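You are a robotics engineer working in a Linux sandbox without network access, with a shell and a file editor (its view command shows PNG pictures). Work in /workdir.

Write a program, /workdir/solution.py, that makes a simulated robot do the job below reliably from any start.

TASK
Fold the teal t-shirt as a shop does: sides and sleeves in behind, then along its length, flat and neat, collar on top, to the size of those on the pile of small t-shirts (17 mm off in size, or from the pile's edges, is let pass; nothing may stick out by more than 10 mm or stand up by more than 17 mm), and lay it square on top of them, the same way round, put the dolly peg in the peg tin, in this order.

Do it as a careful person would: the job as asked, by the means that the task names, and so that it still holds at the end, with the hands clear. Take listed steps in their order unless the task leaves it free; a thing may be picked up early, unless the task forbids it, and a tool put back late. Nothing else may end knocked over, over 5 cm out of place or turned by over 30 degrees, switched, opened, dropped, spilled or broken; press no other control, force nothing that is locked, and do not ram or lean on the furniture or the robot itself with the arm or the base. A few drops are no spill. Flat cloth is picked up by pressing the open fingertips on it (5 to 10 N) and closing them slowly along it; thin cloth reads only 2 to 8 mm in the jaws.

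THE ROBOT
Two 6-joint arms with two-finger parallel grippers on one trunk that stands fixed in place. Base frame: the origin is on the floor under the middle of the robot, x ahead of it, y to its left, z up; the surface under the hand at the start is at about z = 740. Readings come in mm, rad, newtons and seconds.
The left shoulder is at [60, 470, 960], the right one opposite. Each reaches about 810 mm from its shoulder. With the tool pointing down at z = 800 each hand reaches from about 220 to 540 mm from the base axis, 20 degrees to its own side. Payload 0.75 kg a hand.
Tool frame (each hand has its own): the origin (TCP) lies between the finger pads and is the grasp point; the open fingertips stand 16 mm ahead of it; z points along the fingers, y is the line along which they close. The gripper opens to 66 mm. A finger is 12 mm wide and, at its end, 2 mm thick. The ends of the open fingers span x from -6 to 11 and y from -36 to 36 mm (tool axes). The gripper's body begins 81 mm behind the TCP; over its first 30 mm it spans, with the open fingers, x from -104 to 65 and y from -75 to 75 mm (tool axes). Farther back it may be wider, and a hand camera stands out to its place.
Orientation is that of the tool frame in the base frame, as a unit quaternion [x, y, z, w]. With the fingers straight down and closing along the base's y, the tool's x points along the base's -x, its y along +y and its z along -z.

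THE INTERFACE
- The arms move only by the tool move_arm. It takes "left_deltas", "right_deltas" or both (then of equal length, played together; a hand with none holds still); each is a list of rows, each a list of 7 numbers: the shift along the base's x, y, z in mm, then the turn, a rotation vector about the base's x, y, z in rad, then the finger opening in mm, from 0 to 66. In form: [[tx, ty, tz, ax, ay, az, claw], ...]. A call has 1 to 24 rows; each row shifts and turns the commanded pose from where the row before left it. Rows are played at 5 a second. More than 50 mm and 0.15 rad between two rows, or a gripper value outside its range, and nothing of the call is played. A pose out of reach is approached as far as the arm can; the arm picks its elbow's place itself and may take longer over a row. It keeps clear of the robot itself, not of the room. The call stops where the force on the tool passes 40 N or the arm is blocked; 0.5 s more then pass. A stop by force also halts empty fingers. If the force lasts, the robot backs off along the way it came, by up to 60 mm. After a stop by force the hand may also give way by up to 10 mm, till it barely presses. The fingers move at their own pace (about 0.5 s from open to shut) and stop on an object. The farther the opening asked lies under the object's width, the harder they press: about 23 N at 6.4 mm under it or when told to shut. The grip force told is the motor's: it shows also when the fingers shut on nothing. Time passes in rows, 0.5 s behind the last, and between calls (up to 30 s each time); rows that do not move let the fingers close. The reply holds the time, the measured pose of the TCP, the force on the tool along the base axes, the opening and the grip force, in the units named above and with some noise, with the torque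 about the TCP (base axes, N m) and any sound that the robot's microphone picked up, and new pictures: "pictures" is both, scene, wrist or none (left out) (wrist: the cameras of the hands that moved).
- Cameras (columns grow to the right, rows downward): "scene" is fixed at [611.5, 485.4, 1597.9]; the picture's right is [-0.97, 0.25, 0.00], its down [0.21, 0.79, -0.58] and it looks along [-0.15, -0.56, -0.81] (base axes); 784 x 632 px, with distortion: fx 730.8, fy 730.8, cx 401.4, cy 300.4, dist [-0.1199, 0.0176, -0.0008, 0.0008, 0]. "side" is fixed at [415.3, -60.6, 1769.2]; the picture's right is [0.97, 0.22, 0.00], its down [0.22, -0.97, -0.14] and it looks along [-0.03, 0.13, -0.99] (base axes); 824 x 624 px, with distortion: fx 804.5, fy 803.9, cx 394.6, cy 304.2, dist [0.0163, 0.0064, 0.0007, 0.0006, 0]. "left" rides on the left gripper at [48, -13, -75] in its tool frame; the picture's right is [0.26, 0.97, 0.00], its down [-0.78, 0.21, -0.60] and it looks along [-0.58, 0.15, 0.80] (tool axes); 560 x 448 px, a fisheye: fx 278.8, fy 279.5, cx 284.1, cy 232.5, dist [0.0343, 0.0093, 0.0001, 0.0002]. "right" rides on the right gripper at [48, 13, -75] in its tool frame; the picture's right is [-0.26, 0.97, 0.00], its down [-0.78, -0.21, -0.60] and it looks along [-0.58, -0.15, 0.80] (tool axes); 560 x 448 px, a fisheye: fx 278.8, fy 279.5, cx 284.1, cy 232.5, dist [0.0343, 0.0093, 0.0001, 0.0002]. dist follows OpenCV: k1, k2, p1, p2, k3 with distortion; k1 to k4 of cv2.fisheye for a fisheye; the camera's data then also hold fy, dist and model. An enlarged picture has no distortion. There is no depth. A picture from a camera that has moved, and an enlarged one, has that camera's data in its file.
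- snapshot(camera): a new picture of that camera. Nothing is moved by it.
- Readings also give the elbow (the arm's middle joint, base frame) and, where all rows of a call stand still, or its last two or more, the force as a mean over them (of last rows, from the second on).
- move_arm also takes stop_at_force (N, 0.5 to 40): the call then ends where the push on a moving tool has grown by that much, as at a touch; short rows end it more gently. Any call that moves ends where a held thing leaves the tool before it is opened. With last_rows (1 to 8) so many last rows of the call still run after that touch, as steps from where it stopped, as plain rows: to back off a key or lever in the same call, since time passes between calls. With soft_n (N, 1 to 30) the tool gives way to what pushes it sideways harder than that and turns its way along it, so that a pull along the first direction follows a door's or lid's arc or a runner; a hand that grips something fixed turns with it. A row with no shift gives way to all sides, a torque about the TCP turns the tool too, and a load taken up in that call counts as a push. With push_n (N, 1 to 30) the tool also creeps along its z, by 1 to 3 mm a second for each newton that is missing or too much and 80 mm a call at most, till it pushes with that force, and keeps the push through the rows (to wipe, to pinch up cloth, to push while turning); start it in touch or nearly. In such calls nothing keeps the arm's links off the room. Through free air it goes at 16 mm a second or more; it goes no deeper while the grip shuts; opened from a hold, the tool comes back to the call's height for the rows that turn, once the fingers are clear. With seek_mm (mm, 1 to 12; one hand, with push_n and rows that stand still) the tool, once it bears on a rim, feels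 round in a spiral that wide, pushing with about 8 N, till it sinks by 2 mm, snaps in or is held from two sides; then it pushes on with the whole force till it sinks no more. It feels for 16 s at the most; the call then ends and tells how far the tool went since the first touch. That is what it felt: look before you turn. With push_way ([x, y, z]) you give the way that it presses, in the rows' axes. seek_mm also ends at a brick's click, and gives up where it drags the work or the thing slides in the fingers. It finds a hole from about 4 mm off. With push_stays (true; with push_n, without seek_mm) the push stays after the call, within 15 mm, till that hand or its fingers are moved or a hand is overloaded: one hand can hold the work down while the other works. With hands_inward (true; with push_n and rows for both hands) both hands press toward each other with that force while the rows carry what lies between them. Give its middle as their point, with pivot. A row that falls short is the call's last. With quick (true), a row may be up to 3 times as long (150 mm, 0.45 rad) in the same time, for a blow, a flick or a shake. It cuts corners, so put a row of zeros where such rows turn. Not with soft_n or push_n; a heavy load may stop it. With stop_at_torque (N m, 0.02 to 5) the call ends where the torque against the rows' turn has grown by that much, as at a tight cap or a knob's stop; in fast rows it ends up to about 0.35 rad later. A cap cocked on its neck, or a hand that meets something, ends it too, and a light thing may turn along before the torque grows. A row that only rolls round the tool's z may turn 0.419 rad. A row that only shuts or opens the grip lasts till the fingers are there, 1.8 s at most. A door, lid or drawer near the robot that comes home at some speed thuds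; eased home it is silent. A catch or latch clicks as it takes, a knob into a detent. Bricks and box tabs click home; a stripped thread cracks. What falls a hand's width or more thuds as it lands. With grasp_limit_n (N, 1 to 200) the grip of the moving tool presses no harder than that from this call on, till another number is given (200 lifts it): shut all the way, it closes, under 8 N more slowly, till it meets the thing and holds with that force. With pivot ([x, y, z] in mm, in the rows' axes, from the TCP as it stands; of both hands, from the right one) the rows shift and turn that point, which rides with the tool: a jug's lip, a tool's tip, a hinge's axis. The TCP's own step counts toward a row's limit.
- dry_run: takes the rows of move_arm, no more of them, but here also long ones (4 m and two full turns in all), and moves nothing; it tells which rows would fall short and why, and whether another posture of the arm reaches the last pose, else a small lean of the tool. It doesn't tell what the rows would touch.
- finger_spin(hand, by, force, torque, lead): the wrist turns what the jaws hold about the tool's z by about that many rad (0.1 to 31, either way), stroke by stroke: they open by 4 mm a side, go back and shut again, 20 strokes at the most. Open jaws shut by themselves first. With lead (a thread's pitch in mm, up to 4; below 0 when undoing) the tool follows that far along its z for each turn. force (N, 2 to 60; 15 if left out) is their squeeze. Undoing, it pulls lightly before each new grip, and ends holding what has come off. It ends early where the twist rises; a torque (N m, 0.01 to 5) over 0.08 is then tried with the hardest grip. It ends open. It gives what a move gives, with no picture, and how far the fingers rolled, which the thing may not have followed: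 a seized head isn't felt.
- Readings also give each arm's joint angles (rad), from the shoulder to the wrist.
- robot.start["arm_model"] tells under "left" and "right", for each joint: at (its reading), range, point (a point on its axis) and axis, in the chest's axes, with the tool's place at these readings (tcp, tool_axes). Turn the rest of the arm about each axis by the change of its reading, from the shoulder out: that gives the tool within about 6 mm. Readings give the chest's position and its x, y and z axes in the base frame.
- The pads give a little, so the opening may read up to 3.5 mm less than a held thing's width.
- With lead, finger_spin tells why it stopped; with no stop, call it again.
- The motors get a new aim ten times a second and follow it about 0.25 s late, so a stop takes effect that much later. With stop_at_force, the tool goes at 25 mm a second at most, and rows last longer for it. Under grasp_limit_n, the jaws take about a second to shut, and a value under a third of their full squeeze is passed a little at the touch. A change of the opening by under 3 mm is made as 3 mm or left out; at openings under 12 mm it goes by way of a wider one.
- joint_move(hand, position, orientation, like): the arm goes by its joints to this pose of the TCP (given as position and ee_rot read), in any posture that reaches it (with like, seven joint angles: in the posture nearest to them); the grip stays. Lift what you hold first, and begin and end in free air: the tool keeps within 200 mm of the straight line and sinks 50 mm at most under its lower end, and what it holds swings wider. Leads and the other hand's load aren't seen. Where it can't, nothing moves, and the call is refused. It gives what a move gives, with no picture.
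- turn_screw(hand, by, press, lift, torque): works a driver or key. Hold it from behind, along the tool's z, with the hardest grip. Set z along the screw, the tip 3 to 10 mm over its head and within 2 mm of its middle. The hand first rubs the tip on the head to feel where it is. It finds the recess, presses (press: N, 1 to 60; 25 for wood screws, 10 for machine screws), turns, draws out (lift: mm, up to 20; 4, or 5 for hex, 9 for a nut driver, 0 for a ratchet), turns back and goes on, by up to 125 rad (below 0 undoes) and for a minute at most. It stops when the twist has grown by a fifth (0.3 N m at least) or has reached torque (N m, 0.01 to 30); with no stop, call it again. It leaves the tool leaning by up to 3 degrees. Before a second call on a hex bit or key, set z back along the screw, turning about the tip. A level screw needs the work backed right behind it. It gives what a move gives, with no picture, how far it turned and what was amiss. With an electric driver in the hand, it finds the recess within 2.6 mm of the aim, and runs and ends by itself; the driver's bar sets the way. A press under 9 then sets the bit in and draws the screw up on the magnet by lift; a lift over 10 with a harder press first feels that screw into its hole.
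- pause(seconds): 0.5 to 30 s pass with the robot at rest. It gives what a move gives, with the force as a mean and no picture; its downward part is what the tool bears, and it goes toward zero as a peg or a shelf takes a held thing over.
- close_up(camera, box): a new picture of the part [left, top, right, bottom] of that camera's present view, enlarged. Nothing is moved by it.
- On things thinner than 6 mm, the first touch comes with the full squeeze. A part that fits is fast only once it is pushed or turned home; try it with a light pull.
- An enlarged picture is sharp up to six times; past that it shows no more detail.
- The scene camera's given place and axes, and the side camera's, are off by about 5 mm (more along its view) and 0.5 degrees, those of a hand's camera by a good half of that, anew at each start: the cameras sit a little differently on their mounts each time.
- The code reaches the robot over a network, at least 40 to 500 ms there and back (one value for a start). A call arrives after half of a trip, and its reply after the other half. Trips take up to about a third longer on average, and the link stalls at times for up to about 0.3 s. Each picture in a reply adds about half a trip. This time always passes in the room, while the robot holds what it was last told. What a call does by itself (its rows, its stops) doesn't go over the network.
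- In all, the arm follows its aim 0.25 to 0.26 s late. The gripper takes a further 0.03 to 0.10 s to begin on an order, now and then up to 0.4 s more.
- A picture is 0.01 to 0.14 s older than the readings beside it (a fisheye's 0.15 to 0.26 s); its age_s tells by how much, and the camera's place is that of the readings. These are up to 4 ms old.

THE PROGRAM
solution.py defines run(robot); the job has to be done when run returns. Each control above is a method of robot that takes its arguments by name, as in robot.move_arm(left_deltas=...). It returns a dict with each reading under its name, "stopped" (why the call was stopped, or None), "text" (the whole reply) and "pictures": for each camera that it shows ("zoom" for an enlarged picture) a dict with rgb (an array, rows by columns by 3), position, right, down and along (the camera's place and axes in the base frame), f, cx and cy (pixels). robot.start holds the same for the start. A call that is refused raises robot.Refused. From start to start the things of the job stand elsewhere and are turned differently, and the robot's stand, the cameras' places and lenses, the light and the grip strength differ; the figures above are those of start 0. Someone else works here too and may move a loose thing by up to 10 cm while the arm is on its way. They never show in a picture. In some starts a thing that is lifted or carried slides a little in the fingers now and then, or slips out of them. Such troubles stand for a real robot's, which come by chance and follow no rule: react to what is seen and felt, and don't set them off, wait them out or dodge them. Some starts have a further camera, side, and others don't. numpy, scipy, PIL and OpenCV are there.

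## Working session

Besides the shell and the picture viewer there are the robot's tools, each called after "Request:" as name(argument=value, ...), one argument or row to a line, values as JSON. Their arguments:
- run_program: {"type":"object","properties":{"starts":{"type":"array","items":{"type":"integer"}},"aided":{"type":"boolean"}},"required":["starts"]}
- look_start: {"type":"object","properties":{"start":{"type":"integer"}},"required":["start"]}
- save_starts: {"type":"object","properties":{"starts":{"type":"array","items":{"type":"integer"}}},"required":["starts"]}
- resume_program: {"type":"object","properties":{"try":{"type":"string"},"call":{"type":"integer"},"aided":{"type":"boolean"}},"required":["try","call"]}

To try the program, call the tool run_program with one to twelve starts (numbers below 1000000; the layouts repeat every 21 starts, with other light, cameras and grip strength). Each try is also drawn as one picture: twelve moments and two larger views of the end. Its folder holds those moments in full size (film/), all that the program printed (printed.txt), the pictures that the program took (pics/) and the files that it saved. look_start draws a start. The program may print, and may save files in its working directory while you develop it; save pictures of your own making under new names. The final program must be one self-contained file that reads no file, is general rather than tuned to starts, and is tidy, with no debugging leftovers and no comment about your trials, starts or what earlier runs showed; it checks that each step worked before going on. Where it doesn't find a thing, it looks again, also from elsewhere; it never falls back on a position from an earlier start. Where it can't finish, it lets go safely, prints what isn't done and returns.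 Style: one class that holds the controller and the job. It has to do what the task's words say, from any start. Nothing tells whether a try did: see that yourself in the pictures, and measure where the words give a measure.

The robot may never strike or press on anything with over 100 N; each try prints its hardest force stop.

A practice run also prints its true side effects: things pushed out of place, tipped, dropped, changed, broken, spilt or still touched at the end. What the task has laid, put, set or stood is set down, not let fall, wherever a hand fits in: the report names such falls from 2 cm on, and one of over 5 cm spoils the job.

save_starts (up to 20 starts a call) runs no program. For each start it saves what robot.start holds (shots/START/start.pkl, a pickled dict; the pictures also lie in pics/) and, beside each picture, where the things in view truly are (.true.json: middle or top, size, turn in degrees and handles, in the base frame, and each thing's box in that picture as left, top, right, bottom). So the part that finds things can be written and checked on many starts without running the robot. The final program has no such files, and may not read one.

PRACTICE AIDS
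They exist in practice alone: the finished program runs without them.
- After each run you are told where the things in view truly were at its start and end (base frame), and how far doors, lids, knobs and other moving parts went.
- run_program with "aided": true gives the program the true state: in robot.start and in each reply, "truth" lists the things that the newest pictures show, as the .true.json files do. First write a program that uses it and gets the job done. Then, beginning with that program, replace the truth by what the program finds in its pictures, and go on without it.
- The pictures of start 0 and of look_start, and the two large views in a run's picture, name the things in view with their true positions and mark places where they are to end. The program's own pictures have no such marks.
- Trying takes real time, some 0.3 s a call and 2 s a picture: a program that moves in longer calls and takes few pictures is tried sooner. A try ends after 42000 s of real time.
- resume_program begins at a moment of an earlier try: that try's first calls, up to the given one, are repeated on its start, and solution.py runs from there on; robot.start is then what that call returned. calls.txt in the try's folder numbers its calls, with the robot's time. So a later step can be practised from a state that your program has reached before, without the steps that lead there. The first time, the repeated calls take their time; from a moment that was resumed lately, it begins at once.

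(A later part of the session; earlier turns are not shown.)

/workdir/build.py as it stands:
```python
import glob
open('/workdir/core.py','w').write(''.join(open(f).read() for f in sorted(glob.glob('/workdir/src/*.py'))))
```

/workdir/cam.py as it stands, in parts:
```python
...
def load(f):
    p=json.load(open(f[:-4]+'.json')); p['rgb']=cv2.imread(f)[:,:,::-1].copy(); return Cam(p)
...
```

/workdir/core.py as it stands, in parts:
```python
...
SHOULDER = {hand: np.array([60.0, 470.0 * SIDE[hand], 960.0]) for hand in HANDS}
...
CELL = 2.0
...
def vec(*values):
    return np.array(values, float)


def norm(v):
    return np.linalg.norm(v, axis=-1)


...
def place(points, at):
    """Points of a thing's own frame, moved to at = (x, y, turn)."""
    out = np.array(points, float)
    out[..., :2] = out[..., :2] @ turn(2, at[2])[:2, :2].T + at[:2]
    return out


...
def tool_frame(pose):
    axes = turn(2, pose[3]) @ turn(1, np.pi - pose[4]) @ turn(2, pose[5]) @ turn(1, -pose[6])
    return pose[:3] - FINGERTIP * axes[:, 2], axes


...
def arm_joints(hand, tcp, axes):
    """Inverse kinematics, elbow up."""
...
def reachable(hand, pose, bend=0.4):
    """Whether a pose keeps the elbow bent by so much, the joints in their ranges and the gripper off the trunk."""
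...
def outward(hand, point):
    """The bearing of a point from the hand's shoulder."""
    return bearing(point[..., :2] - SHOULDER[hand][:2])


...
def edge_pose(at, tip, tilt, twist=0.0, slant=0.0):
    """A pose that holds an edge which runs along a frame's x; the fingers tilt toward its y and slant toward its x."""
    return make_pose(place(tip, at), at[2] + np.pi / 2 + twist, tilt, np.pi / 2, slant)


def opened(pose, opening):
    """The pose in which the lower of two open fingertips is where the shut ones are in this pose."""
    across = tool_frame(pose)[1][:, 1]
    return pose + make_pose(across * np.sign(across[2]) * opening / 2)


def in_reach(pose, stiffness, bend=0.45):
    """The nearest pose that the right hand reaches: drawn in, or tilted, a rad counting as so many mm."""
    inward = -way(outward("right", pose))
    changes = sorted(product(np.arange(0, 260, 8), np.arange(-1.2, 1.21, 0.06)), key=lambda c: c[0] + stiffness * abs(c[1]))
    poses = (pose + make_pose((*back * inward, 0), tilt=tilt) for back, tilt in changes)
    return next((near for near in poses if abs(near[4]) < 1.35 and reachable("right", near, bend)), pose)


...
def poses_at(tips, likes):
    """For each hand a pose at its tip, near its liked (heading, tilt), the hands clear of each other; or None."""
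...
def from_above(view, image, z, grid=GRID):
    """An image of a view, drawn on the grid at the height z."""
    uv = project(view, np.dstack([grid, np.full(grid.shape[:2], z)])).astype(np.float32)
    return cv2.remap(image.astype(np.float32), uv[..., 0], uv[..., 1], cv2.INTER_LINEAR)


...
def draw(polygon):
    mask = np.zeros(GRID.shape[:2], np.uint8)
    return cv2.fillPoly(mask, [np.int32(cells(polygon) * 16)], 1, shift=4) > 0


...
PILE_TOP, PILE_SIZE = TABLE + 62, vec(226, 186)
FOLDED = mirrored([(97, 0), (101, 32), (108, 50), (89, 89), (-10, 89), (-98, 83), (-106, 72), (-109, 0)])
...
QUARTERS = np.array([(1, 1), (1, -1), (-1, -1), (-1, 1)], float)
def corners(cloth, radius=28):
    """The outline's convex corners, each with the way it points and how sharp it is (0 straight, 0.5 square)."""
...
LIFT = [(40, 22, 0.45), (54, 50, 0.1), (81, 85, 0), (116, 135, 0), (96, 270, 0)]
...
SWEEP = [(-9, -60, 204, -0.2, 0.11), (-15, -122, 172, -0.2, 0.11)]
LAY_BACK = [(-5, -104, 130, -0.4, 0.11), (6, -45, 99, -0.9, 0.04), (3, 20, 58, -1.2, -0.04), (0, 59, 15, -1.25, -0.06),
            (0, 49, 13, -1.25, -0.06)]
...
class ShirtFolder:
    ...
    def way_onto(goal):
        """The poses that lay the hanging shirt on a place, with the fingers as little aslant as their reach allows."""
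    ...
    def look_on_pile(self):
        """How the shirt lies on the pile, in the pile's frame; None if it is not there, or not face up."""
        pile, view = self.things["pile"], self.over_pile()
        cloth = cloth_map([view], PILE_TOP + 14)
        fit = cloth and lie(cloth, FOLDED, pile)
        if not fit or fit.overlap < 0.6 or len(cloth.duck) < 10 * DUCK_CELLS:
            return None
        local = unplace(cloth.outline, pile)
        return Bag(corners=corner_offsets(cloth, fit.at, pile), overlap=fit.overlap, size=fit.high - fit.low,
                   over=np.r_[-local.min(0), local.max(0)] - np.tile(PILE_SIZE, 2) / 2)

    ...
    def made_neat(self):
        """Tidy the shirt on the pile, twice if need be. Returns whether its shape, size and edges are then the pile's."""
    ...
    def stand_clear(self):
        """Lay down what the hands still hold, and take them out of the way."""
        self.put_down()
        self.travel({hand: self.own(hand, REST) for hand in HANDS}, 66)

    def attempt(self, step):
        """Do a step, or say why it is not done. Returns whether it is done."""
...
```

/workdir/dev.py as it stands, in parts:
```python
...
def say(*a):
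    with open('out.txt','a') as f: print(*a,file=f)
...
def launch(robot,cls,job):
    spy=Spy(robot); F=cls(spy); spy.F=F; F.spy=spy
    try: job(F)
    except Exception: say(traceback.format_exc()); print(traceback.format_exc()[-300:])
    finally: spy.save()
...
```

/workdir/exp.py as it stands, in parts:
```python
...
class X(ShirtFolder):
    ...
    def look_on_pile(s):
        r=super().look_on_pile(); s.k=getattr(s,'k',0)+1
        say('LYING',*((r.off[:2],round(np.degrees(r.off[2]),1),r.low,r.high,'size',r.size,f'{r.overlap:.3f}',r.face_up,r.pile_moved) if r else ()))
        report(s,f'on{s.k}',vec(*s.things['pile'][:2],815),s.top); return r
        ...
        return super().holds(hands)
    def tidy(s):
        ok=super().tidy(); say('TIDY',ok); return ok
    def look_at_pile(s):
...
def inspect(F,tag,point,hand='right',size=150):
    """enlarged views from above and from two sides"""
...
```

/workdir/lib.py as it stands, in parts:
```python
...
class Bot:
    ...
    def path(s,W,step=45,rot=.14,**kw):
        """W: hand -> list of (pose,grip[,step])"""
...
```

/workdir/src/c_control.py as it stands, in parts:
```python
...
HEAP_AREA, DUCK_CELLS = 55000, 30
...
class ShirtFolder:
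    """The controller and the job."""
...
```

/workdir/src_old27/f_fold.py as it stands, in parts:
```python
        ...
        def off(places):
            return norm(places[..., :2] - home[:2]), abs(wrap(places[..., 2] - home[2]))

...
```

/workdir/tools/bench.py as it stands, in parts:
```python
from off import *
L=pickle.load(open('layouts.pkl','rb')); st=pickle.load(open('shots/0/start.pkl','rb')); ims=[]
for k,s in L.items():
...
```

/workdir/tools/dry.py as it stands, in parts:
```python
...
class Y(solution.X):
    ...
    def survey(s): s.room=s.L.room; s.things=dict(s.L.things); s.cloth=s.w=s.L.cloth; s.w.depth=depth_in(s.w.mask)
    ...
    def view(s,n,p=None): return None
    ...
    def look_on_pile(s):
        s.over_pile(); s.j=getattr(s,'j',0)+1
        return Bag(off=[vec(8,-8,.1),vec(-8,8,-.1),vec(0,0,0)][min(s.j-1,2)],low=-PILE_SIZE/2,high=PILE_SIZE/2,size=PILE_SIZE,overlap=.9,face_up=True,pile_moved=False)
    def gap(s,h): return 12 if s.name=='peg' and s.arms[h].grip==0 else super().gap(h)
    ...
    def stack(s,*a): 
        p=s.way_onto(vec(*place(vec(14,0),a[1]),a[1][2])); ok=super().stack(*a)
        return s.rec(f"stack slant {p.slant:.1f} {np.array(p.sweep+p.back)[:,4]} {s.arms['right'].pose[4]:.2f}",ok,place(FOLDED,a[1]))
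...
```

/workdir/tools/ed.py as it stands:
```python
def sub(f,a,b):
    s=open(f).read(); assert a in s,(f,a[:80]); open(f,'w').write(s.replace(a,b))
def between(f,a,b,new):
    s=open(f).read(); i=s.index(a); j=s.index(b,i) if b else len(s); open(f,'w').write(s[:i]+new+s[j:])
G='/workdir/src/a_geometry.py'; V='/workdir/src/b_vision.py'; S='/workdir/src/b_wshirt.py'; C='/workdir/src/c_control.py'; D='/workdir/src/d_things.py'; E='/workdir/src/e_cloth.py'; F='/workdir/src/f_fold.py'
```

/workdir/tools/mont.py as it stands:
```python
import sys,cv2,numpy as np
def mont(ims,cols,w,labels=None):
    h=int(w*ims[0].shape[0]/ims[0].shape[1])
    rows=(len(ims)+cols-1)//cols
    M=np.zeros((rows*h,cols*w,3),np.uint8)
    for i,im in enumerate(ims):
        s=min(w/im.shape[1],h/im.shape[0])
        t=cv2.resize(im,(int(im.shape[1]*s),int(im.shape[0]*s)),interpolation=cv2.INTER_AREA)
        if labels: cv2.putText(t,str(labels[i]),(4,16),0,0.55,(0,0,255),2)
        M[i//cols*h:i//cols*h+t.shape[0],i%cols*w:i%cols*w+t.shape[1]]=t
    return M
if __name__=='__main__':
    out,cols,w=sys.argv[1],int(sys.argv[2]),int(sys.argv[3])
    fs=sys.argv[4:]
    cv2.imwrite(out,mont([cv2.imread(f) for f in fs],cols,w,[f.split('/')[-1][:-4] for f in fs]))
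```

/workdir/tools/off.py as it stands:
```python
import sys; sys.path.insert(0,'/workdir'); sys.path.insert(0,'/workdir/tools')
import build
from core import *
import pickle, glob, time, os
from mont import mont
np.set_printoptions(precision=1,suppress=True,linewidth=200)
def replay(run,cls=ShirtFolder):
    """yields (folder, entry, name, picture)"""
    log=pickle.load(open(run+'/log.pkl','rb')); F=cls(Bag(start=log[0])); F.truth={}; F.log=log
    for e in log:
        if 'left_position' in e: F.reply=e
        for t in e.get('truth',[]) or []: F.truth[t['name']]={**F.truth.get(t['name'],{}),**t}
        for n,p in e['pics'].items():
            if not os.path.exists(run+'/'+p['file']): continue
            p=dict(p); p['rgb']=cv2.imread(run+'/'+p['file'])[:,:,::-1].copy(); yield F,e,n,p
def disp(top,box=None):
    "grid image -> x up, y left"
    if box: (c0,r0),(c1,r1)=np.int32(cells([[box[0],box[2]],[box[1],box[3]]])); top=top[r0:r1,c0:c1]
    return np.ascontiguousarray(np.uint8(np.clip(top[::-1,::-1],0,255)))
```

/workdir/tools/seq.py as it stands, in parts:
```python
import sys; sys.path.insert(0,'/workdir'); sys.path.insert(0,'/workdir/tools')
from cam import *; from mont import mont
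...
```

```bash
cd /workdir && cat > /tmp/e.py <<'EOF'
import sys; sys.path.insert(0,'/workdir/tools')
from ed import *
sub(F,'''None if it is not there, or not face up."""''','''None if it is not face up on it, or the pile has been moved."""''')
sub(F,'''        if not fit or fit.overlap < 0.6 or len(cloth.duck) < 10 * DUCK_CELLS:
''','''        beside = draw(place(FOLDED * 2, pile)) & ~draw(place(FOLDED * 1.2, pile))
        moved = (from_above(view, view.masks.pile, PILE_TOP - 9)[beside] > 0.5).sum() * CELL ** 2 > 1500
        if moved or not fit or fit.overlap < 0.6 or len(cloth.duck) < 10 * DUCK_CELLS:
''')
X='/workdir/exp.py'
sub(X,"(r.off[:2],round(np.degrees(r.off[2]),1),r.low,r.high,'size',r.size,f'{r.overlap:.3f}',r.face_up,r.pile_moved)","(r.corners.round().astype(int).tolist(),'over',r.over,'size',r.size,f'{r.overlap:.3f}')")
sub(X,"""    def tidy(s):
        ok=super().tidy(); say('TIDY',ok); return ok""","""    def made_neat(s):
        ok=super().made_neat(); say('TIDY',ok); return ok""")
Y='/workdir/tools/dry.py'
between(Y,"        return Bag(off=","    def gap","        return Bag(corners=-QUARTERS*15*(np.arange(4)==s.j-1)[:,None],over=np.zeros(4),size=PILE_SIZE,overlap=.9)\n")
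sub(Y,"vec(14,0)","vec(12,0)")
EOF
python /tmp/e.py && python build.py && cat > solution.py <<'EOF'
import sys; sys.path.insert(0,'/workdir')
from exp import *
core.LAY_ATTEMPTS=1
def job(F):
    F.survey(); F.attempt(F.fold_and_stack)
    inspect(F,'end',vec(*F.things['pile'][:2],815))
    for s in(F.put_tin_back,F.put_peg_in_tin): F.attempt(s)
    F.stand_clear()
def run(robot): launch(robot,X,job)
EOF
python tools/dry.py 13 0 6 2>&1 | cut -c1-300; awk '/LAYOUT 13/,/LAYOUT 0/' /tmp/fk/out.txt | grep -v "look_from" | cut -c1-200 | head -120
```

```text
JOINT right [634.3  11.9 868.9] [ 0.7 -0.3  0.7  1.6  0.2 -1.7] [ 0.7 -0.3  0.6  0.4  0.3 -0.4]
JOINT right [416.2 -27.7 917.2] [ 0.9 -1.   1.6  0.6  0.1  1.1] [ 0.9 -1.   1.6  2.   0.1 -0.3]
JOINT right [497.3  15.7 794.1] [ 0.8 -0.5  1.2  1.4  0.1  0.1] [ 0.8 -0.5  1.1  0.5  0.2  0.9]
JOINT right [ 729.8 -192.8  896.6] [ 0.4 -0.6  0.8 -0.1  0.5  3. ] [ 0.4 -0.5  0.7 -0.2  0.4  3.1]
JOINT right [ 725.8 -194.5  872.1] [ 0.4 -0.5  0.7 -0.2  0.4  3.1] [ 0.4 -0.4  0.8 -0.2  0.3  3.1]
JOINT right [ 726.1 -194.9  861.3] [ 0.4 -0.4  0.8 -0.2  0.3  3.1] [ 0.4 -0.4  0.8 -0.3  0.3  3.1]
JOINT right [ 726.1 -194.8  848.8] [ 0.4 -0.4  0.8 -0.3  0.3  3.1] [ 0.4 -0.4  0.8 -0.3  0.3  3.1]
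JOINT right [ 726.9 -194.4  837.9] [ 0.4 -0.4  0.8 -0.3  0.3  3.1] [ 0.4 -0.4  0.8 -0.3  0.3 -3.1]
JOINT right [ 729.2 -193.4  829.8] [ 0.4 -0.4  0.8 -0.3  0.3 -3.1] [ 0.4 -0.4  0.8 -0.3  0.2 -3.1]
JOINT right [ 731.1 -181.   832. ] [ 0.4 -0.4  0.8 -0.3  0.2 -3.1] [ 0.4 -0.3  0.7 -0.4  0.3 -3.1]
JOINT right [ 732.  -168.2  832.2] [ 0.4 -0.3  0.7 -0.4  0.3 -3.1] [ 0.5 -0.3  0.6 -0.4  0.3 -3.1]
JOINT right [ 733.  -155.4  832.5] [ 0.5 -0.3  0.6 -0.4  0.3 -3.1] [ 0.5 -0.3  0.6 -0.4  0.4 -3. ]
JOINT right [ 734.9 -153.9  878.7] [ 0.5 -0.3  0.6 -0.4  0.4 -3. ] [ 0.5 -0.3  0.6 -0.3  0.4 -3.1]
JOINT right [ 733.6 -154.5  891.4] [ 0.5 -0.3  0.6 -0.3  0.4 -3.1] [ 0.5 -0.4  0.6 -0.3  0.4 -3.1]
JOINT right [ 734.1 -154.2  909.3] [ 0.5 -0.4  0.6 -0.3  0.4 -3.1] [ 0.5 -0.4  0.6 -0.3  0.4 -3.1]
JOINT right [ 734.7 -153.9  927.9] [ 0.5 -0.4  0.6 -0.3  0.4 -3.1] [ 0.5 -0.4  0.5 -0.3  0.5 -3.1]
JOINT right [ 734.2 -154.1  935.9] [ 0.5 -0.4  0.5 -0.3  0.5 -3.1] [ 0.5 -0.4  0.5 -0.3  0.5  3.1]
13 6s drag@59 lay@82 lay@113 side FAIL@123 side@136 hem@171 slide@186 stack slant 0.6 [-0.7 -0.9 -0.8 -0.9 -1.2 -1.2 -1.2] -1.25@224 end 291
JOINT right [ 565.  -437.2  882.4] [ 0.1 -0.9  1.2 -0.   1.   3. ] [ 0.1 -0.9  1.4 -0.1  0.9  3.1]
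JOINT right [ 562.  -436.8  883.4] [ 0.1 -0.9  1.4 -0.1  0.9  3.1] [ 0.1 -1.   1.5 -0.1  0.7  3.1]
JOINT right [ 559.  -436.5  884.5] [ 0.1 -1.   1.5 -0.1  0.7  3.1] [ 0.1 -1.   1.6 -0.2  0.5 -3.1]
JOINT right [ 558.  -437.2  886.2] [ 0.1 -1.1  1.7 -0.4  0.3 -2.9] [ 0.1 -1.   1.6 -0.2  0.5 -3.1]
JOINT right [ 560.  -438.4  886.9] [ 0.1 -1.   1.6 -0.2  0.5 -3.1] [ 0.1 -1.   1.5 -0.1  0.7  3.1]
JOINT right [ 561.9 -439.5  887.6] [ 0.1 -1.   1.5 -0.1  0.7  3.1] [ 0.1 -0.9  1.4 -0.1  0.9  3. ]
0 2s lay@51 lay@83 side@104 side@120 hem@154 slide@169 stack slant 0.0 [-0.2 -0.2 -0.4 -0.9 -1.2 -1.2 -1.2] -1.25@208 end 319
6 2s lay@50 lay@82 side@103 side@119 hem@153 slide@169 stack slant 0.0 [-0.2 -0.2 -0.4 -0.9 -1.1 -0.8 -0.8] -0.65@208 end 318
LAYOUT 13
#2 carry/travel t=5.6 real=0 l:[267. 302. 806.] t0.0 e=[-2.  2. -9.] Fz=3 g=36.0
#3 bring/carry t=6.9 real=0 l:[267. 302. 766.] t0.0 e=[-2.  1. -4.] Fz=3 g=3
#4 bring/carry t=9.8 real=0 l:[560. 528. 776.] t0.0 e=[-0. -1. -8.] Fz=3 g=3
#5 carry/let_go t=10.7 real=0 l:[557. 528. 759.] t0.0 e=[ -3.  -1. -11.] Fz=3 g=3
#6 carry/let_go t=12.0 real=0 l:[566. 529. 849.] t0.0 e=[ 6. -0. 14.] Fz=3 g=16.0
#10 carry/travel t=22.8 real=0 r:[245.  89. 776.] t0.2 e=[  2.  -6. -13.] Fz=3 g=36.0
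#11 bring/carry t=24.1 real=0 r:[244.  90. 745.] t0.2 e=[ 1. -5.  1.] Fz=15 g=3
#12 bring/carry t=25.6 real=0 r:[306.  63. 777.] t0.2 e=[ 6.  3. 19.] Fz=3 g=3
#13 carry/let_go t=26.5 real=0 r:[301.  54. 745.] t0.2 e=[ 1. -6.  1.] Fz=14 g=3
#14 carry/let_go t=28.0 real=0 r:[307.  65. 833.] t0.2 e=[ 7.  5. 24.] Fz=3 g=25.0
#17 carry/travel t=34.9 real=0 l:[297.  66. 779.] t0.0 e=[ -3.   6. -10.] Fz=3 g=36.0
#18 bring/carry t=36.2 real=0 l:[297.  66. 745.] t0.0 e=[-3.  6.  1.] Fz=14 g=3
#19 bring/carry t=39.3 real=0 l:[380. 462. 757.] t0.0 e=[-0.  2. -1.] Fz=3 g=3
#20 carry/let_go t=40.2 real=0 l:[381. 462. 745.] t0.0 e=[1. 2. 1.] Fz=6 g=3
#21 carry/let_go t=41.5 real=0 l:[386. 462. 820.] t0.0 e=[ 6.  2. 11.] Fz=3 g=25.0
FIT [304.1  67.1] -4.7 0.228 [  79.3 -102.9] [341.5  85.7] size [262.2 188.6] sleeve 0.0
LAYBY [array([386.3,  98.7]), array([645.2,  64.5])] True [(np.float64(10.7), 261), (np.float64(14.0), 207), (np.float64(15.6), 239)]
#24 pinch/travel t=53.8 real=0 l:[625.  60. 779.] t0.8 e=[ -6.   3. -19.] Fz=3 g=36.0 r:[ 296. -471. 1086.] t0.0 e=[-4. -1.  6.] Fz=3 g=36.0
#25 drag/pinch t=55.3 real=0 l:[629.  56. 745.] t0.8 e=[-2. -1.  5.] Fz=18 g=50.0
#26 drag/pinch t=56.0 real=0 l:[629.  56. 745.] t0.8 e=[-2. -1.  5.] Fz=18 g=3
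#27 drag/lead t=57.9 real=0 l:[552. -17. 745.] t0.9 e=[ 1.  5. -9.] Fz=3 g=3
#28 drag/release t=59.4 real=0 l:[554. -20. 822.] t0.9 e=[ 3.  2. 18.] Fz=3 g=26.0
FIT [243.2  60.3] -27.1 0.227 [ 69.9 -99.7] [321.7  82.6] size [251.8 182.3] sleeve 0.0
LAYBY [array([302.2,  22. ]), array([561.9, -17.2])] True [(np.float64(11.0), 263), (np.float64(13.3), 211), (np.float64(15.0), 238)]
#30 pinch/travel t=68.2 real=0 l:[321.  20. 788.] t0.4 e=[ -3.   5. -10.] Fz=3 g=36.0 r:[541. -23. 783.] t0.5 e=[ -5.  -3. -15.] Fz=3 g=36.0
#31 lay/pinch t=69.7 real=0 l:[321.  20. 745.] t0.4 e=[-2.  4.  5.] Fz=18 g=50.0 r:[544. -20. 745.] t0.5 e=[-2.  0.  5.] Fz=17 g=50.0
#32 lay/pinch t=70.4 real=0 l:[321.  20. 745.] t0.4 e=[-2.  4.  5.] Fz=18 g=3 r:[544. -20. 745.] t0.5 e=[-2.  0.  5.] Fz=17 g=3
#33 lay/lead t=74.5 real=0 l:[ 475.  183. 1196.] t0.7 e=[ 3.  1. 12.] Fz=3 g=3 r:[ 470.   -8. 1205.] t1.4 e=[-2. -2. 21.] Fz=3 g=3
#34 lay/lead t=79.2 real=0 l:[683. 242. 782.] t0.8 e=[ 2.  2. -7.] Fz=3 g=3 r:[682. -66. 782.] t1.0 e=[ 1. -2. -7.] Fz=3 g=3
#35 lay/lead t=80.5 real=0 l:[666. 250. 769.] t0.7 e=[ 4. -2. 17.] Fz=3 g=3 r:[665. -93. 745.] t0.9 e=[-2. -7. -7.] Fz=6 g=3
#36 lay/release t=82.2 real=0 l:[688. 250. 819.] t0.7 e=[ 1. -3. 17.] Fz=3 g=26.0 r:[671. -88. 822.] t0.9 e=[ 4. -2. 20.] Fz=3 g=26.0
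FIT [385.3  97.7] 20.1 0.969 [   0.5 -227.1] [428.4 225.9] size [428. 453.] sleeve 6480.0
LAYBY [array([335.2, 239.7]), array([438.4, -42.8])] False [(np.float64(0.0), 301), (np.float64(5.4), 303), (np.float64(5.5), 301)]
#38 pinch/travel t=91.4 real=0 l:[ 400.  222. 1006.] t0.1 e=[ 54.  -9. 218.] Fz=3 g=36.0 r:[ 457. -114. 1004.] t0.2 e=[ 10. -83. 216.] Fz=3 g=36.0
#39 pinch/travel t=95.9 real=0 l:[343. 232. 782.] t0.1 e=[-4.  1. -6.] Fz=3 g=36.0 r:[444. -34. 776.] t0.2 e=[ -3.  -3. -12.] Fz=3 g=36.0
#40 lay/pinch t=97.2 real=0 l:[343. 233. 745.] t0.1 e=[-4.  2.  5.] Fz=14 g=36.0 r:[444. -34. 745.] t0.2 e=[-3. -3.  5.] Fz=21 g=36.0
#41 lay/pinch t=97.9 real=0 l:[343. 233. 745.] t0.1 e=[-4.  2.  5.] Fz=14 g=3 r:[444. -34. 745.] t0.2 e=[-3. -3.  5.] Fz=21 g=3
#42 lay/lead t=101.2 real=0 l:[490. 222. 999.] t1.2 e=[-112.    4. -186.] Fz=3 g=3 r:[ 533.  -33. 1024.] t1.4 e=[ -69.    8. -161.] Fz=3 g=3
#43 lay/lead t=104.3 real=0 l:[ 601.  219. 1206.] t1.2 e=[-1.  1. 21.] Fz=3 g=3 r:[ 602.  -46. 1203.] t1.4 e=[ 0. -4. 18.] Fz=3 g=3
#44 lay/lead t=107.4 real=0 l:[ 580.  239. 1022.] t0.1 e=[219.  -1. 232.] Fz=3 g=3 r:[ 581.  -64. 1026.] t0.3 e=[220.   0. 236.] Fz=3 g=3
#45 lay/lead t=110.3 real=0 l:[364. 238. 799.] t0.1 e=[ 3. -2.  9.] Fz=3 g=3 r:[362. -60. 804.] t0.3 e=[ 1.  4. 14.] Fz=3 g=3
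#46 lay/lead t=111.6 real=0 l:[331. 238. 749.] t0.1 e=[-3.  2. -4.] Fz=3 g=3 r:[331. -64. 746.] t0.3 e=[-3. -4. -7.] Fz=3 g=3
#47 lay/release t=113.3 real=0 l:[314. 232. 814.] t0.1 e=[ 5. -4. 11.] Fz=3 g=26.0 r:[311. -53. 821.] t0.3 e=[ 2.  7. 18.] Fz=3 g=26.0
FIT [319.   92.5] 1.4 0.968 [  -0.1 -226.4] [427.9 224.8] size [428.  451.2] sleeve 6392.0
FIT [319.   92.4] 1.5 0.996 [  -1.  -232.7] [428.   92.5] size [429.  325.2]
   SIDES [91.7 91.1] in old frame [91.6 91.6]
#51 pinch/travel t=128.5 real=0 l:[338. -45. 777.] t0.2 e=[ -3.   5. -12.] Fz=3 g=36.0 r:[ 613. -116.  775.] t0.5 e=[ -5.  -1. -14.] Fz=3 g=36.0
#52 fold_side/pinch t=129.8 real=0 l:[338. -45. 745.] t0.2 e=[-3.  5.  4.] Fz=20 g=36.0 r:[ 618. -113.  745.] t0.5 e=[-1.  2.  4.] Fz=13 g=36.0
#53 fold_side/pinch t=130.5 real=0 l:[338. -45. 745.] t0.2 e=[-3.  5.  4.] Fz=20 g=3 r:[ 618. -113.  745.] t0.5 e=[-1.  2.  4.] Fz=13 g=3
#54 fold_over/lead t=133.8 real=0 l:[314.  71. 794.] t0.3 e=[ 3. -1. 13.] Fz=3 g=3 r:[575.  57. 775.] t1.0 e=[ -5.  -3. -16.] Fz=3 g=3
#55 fold_over/release t=135.7 real=0 l:[316.  99. 848.] t0.3 e=[ 5. -4. 17.] Fz=3 g=40.0 r:[580.  62. 862.] t1.0 e=[-0.  2. 21.] Fz=3 g=40.0
FIT [318.7  92.7] 1.5 0.999 [ -1.3 -92.1] [428.2  92.1] size [429.6 184.2]
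   SIDES [91.3 90.8] [-90.8 -91.3] in old frame [91.7 91.1] [-90.4 -91. ]
SQ [318.7  93.6] 1.3 [ -1.5 -92.4] [428.3  92. ] size [429.8 184.5] width 182.1
#57 pinch/travel t=144.9 real=0 l:[ 394.  191. 1010.] t0.0 e=[ 66.  22. 213.] Fz=3 g=36.0 r:[ 459. -217. 1177.] t0.5 e=[ 125. -234.  380.] Fz=3 g=66.0
#58 pinch/travel t=149.8 real=0 l:[325. 172. 866.] t0.0 e=[-3.  2. 69.] Fz=3 g=36.0 r:[ 455. -210. 1167.] t0.5 e=[ 121. -227.  370.] Fz=3 g=36.0
#59 pinch/travel t=154.7 real=0 l:[325. 172. 866.] t0.0 e=[-3.  2. 69.] Fz=3 g=36.0 r:[389. -77. 990.] t0.5 e=[ 56. -94. 193.] Fz=3 g=36.0
#60 pinch/travel t=159.0 real=0 l:[324. 173. 793.] t0.0 e=[-4.  3. -4.] Fz=3 g=36.0 r:[329.  15. 787.] t0.5 e=[ -4.  -2. -10.] Fz=3 g=36.0
#61 fold_hem/pinch t=160.5 real=0 l:[324. 173. 745.] t0.0 e=[-4.  4.  4.] Fz=11 g=44.0 r:[331.  17. 745.] t0.5 e=[-2.  0.  4.] Fz=15 g=44.0
#62 fold_hem/pinch t=161.2 real=0 l:[324. 173. 745.] t0.0 e=[-4.  4.  4.] Fz=11 g=3 r:[331.  17. 745.] t0.5 e=[-2.  0.  4.] Fz=15 g=3
#63 fold_over/lead t=165.3 real=0 l:[547. 173. 891.] t0.7 e=[-82. -21.  98.] Fz=3 g=3 r:[553.  30. 886.] t0.9 e=[-81.  23.  93.] Fz=3 g=3
JOINT right [634.3  11.9 868.9] [ 0.7 -0.3  0.7  1.6  0.2 -1.7] [ 0.7 -0.3  0.6  0.4  0.3 -0.4]
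#64 fold_over/lead t=169.4 real=0 l:[624. 194. 781.] t0.7 e=[ -6.  -0. -12.] Fz=3 g=3 r:[632.   8. 784.] t0.9 e=[-1.  2. -9.] Fz=3 g=3
#65 fold_over/release t=171.1 real=0 l:[662. 197. 864.] t0.9 e=[ 3.  1. 21.] Fz=3 g=40.0 r:[636.  11. 867.] t0.9 e=[ 2.  4. 24.] Fz=3 g=40.0
FIT [637.6 100.8] 1.2 0.945 [-111.8  -93. ] [111.2  92.2] size [223.  185.2]
#67 pinch/travel t=180.7 real=0 l:[544. 176. 789.] t0.1 e=[ -2.   4. -12.] Fz=3 g=36.0 r:[547.  28. 784.] t0.8 e=[ -4.  -1. -17.] Fz=3 g=36.0
#68 slide/pinch t=182.2 real=0 l:[543. 176. 745.] t0.1 e=[-3.  5.  4.] Fz=20 g=42.0 r:[550.  32. 745.] t0.8 e=[-0.  2.  4.] Fz=16 g=42.0
#69 slide/pinch t=182.9 real=0 l:[543. 176. 745.] t0.1 e=[-3.  5.  4.] Fz=20 g=3 r:[550.  32. 745.] t0.8 e=[-0.  2.  4.] Fz=16 g=3
#70 slide/lead t=184.8 real=0 l:[400. 142. 771.] t0.1 e=[ 2. -4. 14.] Fz=3 g=3 r:[404.   5. 774.] t0.8 e=[ 2.  3. 17.] Fz=3 g=3
#71 slide/release t=186.3 real=0 l:[401. 139. 825.] t0.1 e=[ 3. -7. 18.] Fz=3 g=26.0 r:[403.   3. 823.] t0.8 e=[ 1.  2. 16.] Fz=3 g=26.0
FIT [489.2  68. ] 0.2 0.939 [-111.4  -92.3] [112.7  92.1] size [224.  184.4]
SQ [489.2  68. ] 0.0 [-111.2  -92. ] [112.4  92. ] size [223.7 184. ] width 181.5
JOINT right [416.2 -27.7 917.2] [ 0.9 -1.   1.6  0.6  0.1  1.1] [ 0.9 -1.   1.6  2.   0.1 -0.3]
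#76 scoop/travel t=205.4 real=0 r:[419. -23. 794.] t0.9 e=[ 3. -0. -1.] Fz=3 g=62.0
#77 stack/scoop t=206.5 real=0 r:[418. -24. 765.] t0.9 e=[ 2. -1. -1.] Fz=3 g=62.0
#78 stack/scoop t=209.0 real=0 r:[510.  17. 761.] t0.9 e=[ 2. -3. -6.] Fz=3 g=62.0
#79 stack/scoop t=210.5 real=0 r:[496.  14. 745.] t0.8 e=[-2.  0.  3.] Fz=12 g=3
JOINT right [497.3  15.7 794.1] [ 0.8 -0.5  1.2  1.4  0.1  0.1] [ 0.8 -0.5  1.1  0.5  0.2  0.9]
#80 fold_and_stack/stack t=214.8 real=0 r:[ 434.   -8. 1034.] t0.0 e=[ 1. -0. 24.] Fz=3 g=3
#81 fold_and_stack/stack t=216.5 real=0 r:[ 625. -118. 1011.] t-0.2 e=[ 3.  0. -5.] Fz=3 g=3
#82 fold_and_stack/stack t=219.0 real=0 r:[ 802. -353.  969.] t-0.8 e=[ 4. -2. -5.] Fz=3 g=3
#83 fold_and_stack/stack t=222.1 real=0 r:[ 700. -212.  809.] t-1.2 e=[ 1. -1. -6.] Fz=3 g=3
#84 fold_and_stack/stack t=224.2 real=0 r:[ 657. -173.  939.] t-1.2 e=[-1.  2. 20.] Fz=3 g=36.0
STACK True [ 2.2 -1.2  1.6  0.6]
NUDGE [48.4 36.4] [27.2 27.2]
JOINT right [ 729.8 -192.8  896.6] [ 0.4 -0.6  0.8 -0.1  0.5  3. ] [ 0.4 -0.5  0.7 -0.2  0.4  3.1]
JOINT right [ 725.8 -194.5  872.1] [ 0.4 -0.5  0.7 -0.2  0.4  3.1] [ 0.4 -0.4  0.8 -0.2  0.3  3.1]
#87 touch/travel t=236.7 real=0 r:[ 734. -192.  838.] t0.9 e=[ -4.   2. -17.] Fz=3 g=24.0
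JOINT right [ 726.1 -194.9  861.3] [ 0.4 -0.4  0.8 -0.2  0.3  3.1] [ 0.4 -0.4  0.8 -0.3  0.3  3.1]
JOINT right [ 726.1 -194.8  848.8] [ 0.4 -0.4  0.8 -0.3  0.3  3.1] [ 0.4 -0.4  0.8 -0.3  0.3  3.1]
JOINT right [ 726.9 -194.4  837.9] [ 0.4 -0.4  0.8 -0.3  0.3  3.1] [ 0.4 -0.4  0.8 -0.3  0.3 -3.1]
JOINT right [ 729.2 -193.4  829.8] [ 0.4 -0.4  0.8 -0.3  0.3 -3.1] [ 0.4 -0.4  0.8 -0.3  0.2 -3.1]
JOINT right [ 731.1 -181.   832. ] [ 0.4 -0.4  0.8 -0.3  0.2 -3.1] [ 0.4 -0.3  0.7 -0.4  0.3 -3.1]
JOINT right [ 732.  -168.2  832.2] [ 0.4 -0.3  0.7 -0.4  0.3 -3.1] [ 0.5 -0.3  0.6 -0.4  0.3 -3.1]
JOINT right [ 733.  -155.4  832.5] [ 0.5 -0.3  0.6 -0.4  0.3 -3.1] [ 0.5 -0.3  0.6 -0.4  0.4 -3. ]
JOINT right [ 734.9 -153.9  878.7] [ 0.5 -0.3  0.6 -0.4  0.4 -3. ] [ 0.5 -0.3  0.6 -0.3  0.4 -3.1]
JOINT right [ 733.6 -154.5  891.4] [ 0.5 -0.3  0.6 -0.3  0.4 -3.1] [ 0.5 -0.4  0.6 -0.3  0.4 -3.1]
JOINT right [ 734.1 -154.2  909.3] [ 0.5 -0.4  0.6 -0.3  0.4 -3.1] [ 0.5 -0.4  0.6 -0.3  0.4 -3.1]
JOINT right [ 734.7 -153.9  927.9] [ 0.5 -0.4  0.6 -0.3  0.4 -3.1] [ 0.5 -0.4  0.5 -0.3  0.5 -3.1]
#88 tidy/touch t=239.4 real=0 r:[ 745. -151.  893.] t0.9 e=[ 4.  5. 31.] Fz=3 g=24.0
JOINT right [ 734.2 -154.1  935.9] [ 0.5 -0.4  0.5 -0.3  0.5 -3.1] [ 0.5 -0.4  0.5 -0.3  0.5  3.1]
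NUDGE [ 48.4 -36.4] [ 27.2 -27.2]
NUDGE [-48.4 -36.4] [-27.2 -27.2]
#91 touch/travel t=244.3 real=0 r:[ 708. -314.  836.] t0.5 e=[ -3.  -2. -19.] Fz=3 g=24.0
#92 tidy/touch t=247.0 real=0 r:[ 714. -352.  885.] t0.5 e=[ 6. -1. 23.] Fz=3 g=24.0
NUDGE [-48.4  36.4] [-27.2  27.2]
#94 touch/travel t=250.6 real=0 r:[ 661. -256.  837.] t0.4 e=[ -3.   1. -18.] Fz=3 g=24.0
#95 tidy/touch t=253.3 real=0 r:[ 631. -249.  883.] t0.4 e=[ 5.  4. 21.] Fz=3 g=24.0
TIDY True
#100 carry/travel t=264.2 real=0 l:[555. 429. 808.] t0.0 e=[-5. -2. -8.] Fz=3 g=36.0
#101 bring/carry t=265.5 real=0 l:[554. 429. 764.] t0.0 e=[-6. -2. -7.] Fz=3 g=3
#102 bring/carry t=269.0 real=0 l:[311. 211. 892.] t0.0 e=[-0. -1. 11.] Fz=3 g=3
#103 carry/let_go t=271.5 real=0 l:[308. 215. 770.] t0.0 e=[-4.  2. -1.] Fz=3 g=3
#104 carry/let_go t=272.8 real=0 l:[315. 208. 851.] t0.0 e=[ 3. -5. 15.] Fz=3 g=16.0
#107 carry/travel t=281.5 real=0 l:[376. 460. 788.] t0.0 e=[-4. -0. -2.] Fz=3 g=36.0
#108 bring/carry t=282.8 real=0 l:[375. 460. 745.] t0.0 e=[-5.  0.  0.] Fz=5 g=3
#109 bring/carry t=285.5 real=0 l:[290. 254. 816.] t0.0 e=[-0. -2.  1.] Fz=3 g=3
#110 carry/let_go t=287.2 real=0 l:[286. 258. 749.] t0.0 e=[-4.  1. -1.] Fz=3 g=3
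#111 carry/let_go t=288.5 real=0 l:[293. 251. 827.] t0.0 e=[ 3. -5. 12.] Fz=3 g=25.0
```

```bash
cd /workdir && cat > /tmp/t.py <<'EOF'
import sys; sys.path.insert(0,'/workdir/tools')
from off import *
for sl in(0,.2,.4,.6):
  for x in(450,490,530):
    o=[]
    for y in(-60,-20,20,68):
        e=vec(x+12,y-92,0); ps=[opened(edge_pose(e,(a,b,746),.95,-sl),62) for a,b in((-92,-15),(0,28))]+[edge_pose(e,(0,yy,744+z),t,-sl*t/.82,sl*(1-t/.82)) for yy,z,t in [(36,2,.82)]+LIFT]
        ps=np.vstack([np.linspace(a,b,8) for a,b in zip(ps,ps[1:])]); q=np.array([arm_joints('right',*tool_frame(p)) for p in ps])
        o.append(f"{q[:,4].min():.2f}/{q[:,2].min():.1f}")
    print(sl,x,o)
for x,y in((316,88),(330,74),(345,59),(360,44)):
    b=vec(x-12,y,0); r=[]
    for a in(-.08,0,.08):
        b[2]=a; t={'left':vec(*place(vec(290,205),b),744),'right':vec(*place(vec(12,142),b),744)}
        p=poses_at(t,{h:(outward(h,t[h]),.1) for h in t}); r.append(None if p is None else p['right'][3:5].round(2).tolist())
    print(x,y,r,norm(t['right'][:2]-SHOULDER['right'][:2]).round())
EOF
python /tmp/t.py
```

```text
0 450 ['0.69/0.0', '0.68/0.0', '0.67/0.0', '0.67/0.0']
0 490 ['0.77/0.0', '0.77/0.0', '0.75/0.0', '0.70/0.0']
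0 530 ['0.87/0.0', '0.83/0.0', '0.79/0.0', '0.73/0.0']
0.2 450 ['0.49/0.0', '0.48/0.0', '0.47/0.0', '0.46/0.0']
0.2 490 ['0.57/0.0', '0.56/0.0', '0.55/0.0', '0.54/0.0']
0.2 530 ['0.66/0.0', '0.65/0.0', '0.63/0.0', '0.57/0.0']
0.4 450 ['0.30/0.6', '0.29/0.0', '0.28/0.0', '0.27/0.0']
0.4 490 ['0.38/0.2', '0.37/0.0', '0.35/0.0', '0.34/0.0']
0.4 530 ['0.46/0.0', '0.44/0.0', '0.43/0.0', '0.40/0.0']
0.6 450 ['0.12/0.9', '0.11/0.6', '0.09/0.0', '0.08/0.0']
0.6 490 ['0.19/0.7', '0.18/0.2', '0.16/0.0', '0.14/0.0']
0.6 530 ['0.27/0.4', '0.25/0.0', '0.23/0.0', '0.20/0.0']
316 88 [None, None, None] 742.0
330 74 [None, None, None] 734.0
345 59 [None, None, None] 725.0
360 44 [None, None, None] 717.0
```

```bash
cd /workdir && cat > /tmp/t.py <<'EOF'
import sys; sys.path.insert(0,'/workdir/tools')
from off import *
L=pickle.load(open('layouts.pkl','rb'))
for k in L:
    p=L[k].things['pile']; goal=vec(*place(vec(12,0),p),p[2]); b=ShirtFolder.way_onto(goal); print(k,p[:2].round(),round(np.degrees(p[2])),round(b.slant,1),round(b.cost,2))
p=L[13].things['pile']; goal=vec(*place(vec(12,0),p),p[2]); np.set_printoptions(precision=2)
for slant in(0,.2,.4,.5,.6,.8):
    w=[edge_pose(goal,(x,y,PILE_TOP+z),*a,slant) for x,y,z,*a in SWEEP+LAY_BACK]; ps=[in_reach(q,30) for q in w]
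    print(slant,norm(np.subtract(ps,w)[:,:2]).round(),np.array(ps)[:,4],[reachable('right',q) for q in ps])
EOF
python /tmp/t.py
```

```text
0 [ 528. -534.] 30 0.0 0.0
1 [ 370. -685.] -5 0.0 0.0
2 [ 365. -731.] -25 0.0 0.0
3 [ 551. -648.] 31 0.0 0.18
4 [ 462. -585.] 25 0.0 0.0
5 [ 509. -669.] 22 0.0 0.0
6 [ 533. -505.] -19 0.0 0.42
7 [ 500. -619.] 24 0.0 0.0
8 [ 536. -687.] 1 0.0 0.06
9 [ 512. -641.] -27 0.2 0.3
10 [ 372. -622.] 21 0.0 0.0
11 [ 486. -647.] -8 0.0 0.0
12 [ 524. -570.] 22 0.0 0.0
13 [ 725. -253.] 40 0.6 1.56
14 [ 432. -632.] 8 0.0 0.0
15 [ 453. -594.] 16 0.0 0.0
16 [ 431. -753.] 24 0.0 0.0
17 [ 606. -603.] 21 0.0 0.36
18 [ 360. -629.] 23 0.0 0.0
19 [ 535. -494.] 6 0.0 0.0
20 [ 350. -707.] 6 0.0 0.0
0 [64. 64. 72. 80. 88. 88. 88.] [-1.28 -1.34 -1.18 -1.2  -1.08 -0.89 -0.89] [np.True_, np.True_, np.True_, np.True_, np.True_, np.True_, np.True_]
0.2 [24. 24. 32. 40. 48. 40. 40.] [-1.22 -1.34 -1.18 -1.08 -1.14 -0.83 -0.77] [np.True_, np.True_, np.True_, np.True_, np.True_, np.True_, np.True_]
0.4 [0. 0. 0. 0. 0. 0. 0.] [-1.04 -1.16 -1.12 -1.14 -1.02 -0.83 -0.77] [np.True_, np.True_, np.True_, np.True_, np.True_, np.True_, np.True_]
0.5 [0. 0. 0. 0. 0. 0. 0.] [-0.86 -0.98 -0.94 -0.9  -1.2  -1.07 -1.07] [np.True_, np.True_, np.True_, np.True_, np.True_, np.True_, np.True_]
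0.6 [0. 0. 0. 0. 0. 0. 0.] [-0.74 -0.86 -0.76 -0.9  -1.2  -1.25 -1.25] [np.True_, np.True_, np.True_, np.True_, np.True_, np.True_, np.True_]
0.8 [0. 0. 0. 0. 0. 0. 0.] [-0.5  -0.68 -0.58 -1.14 -1.2  -1.25 -1.25] [np.True_, np.True_, np.True_, np.True_, np.True_, np.True_, np.True_]
```

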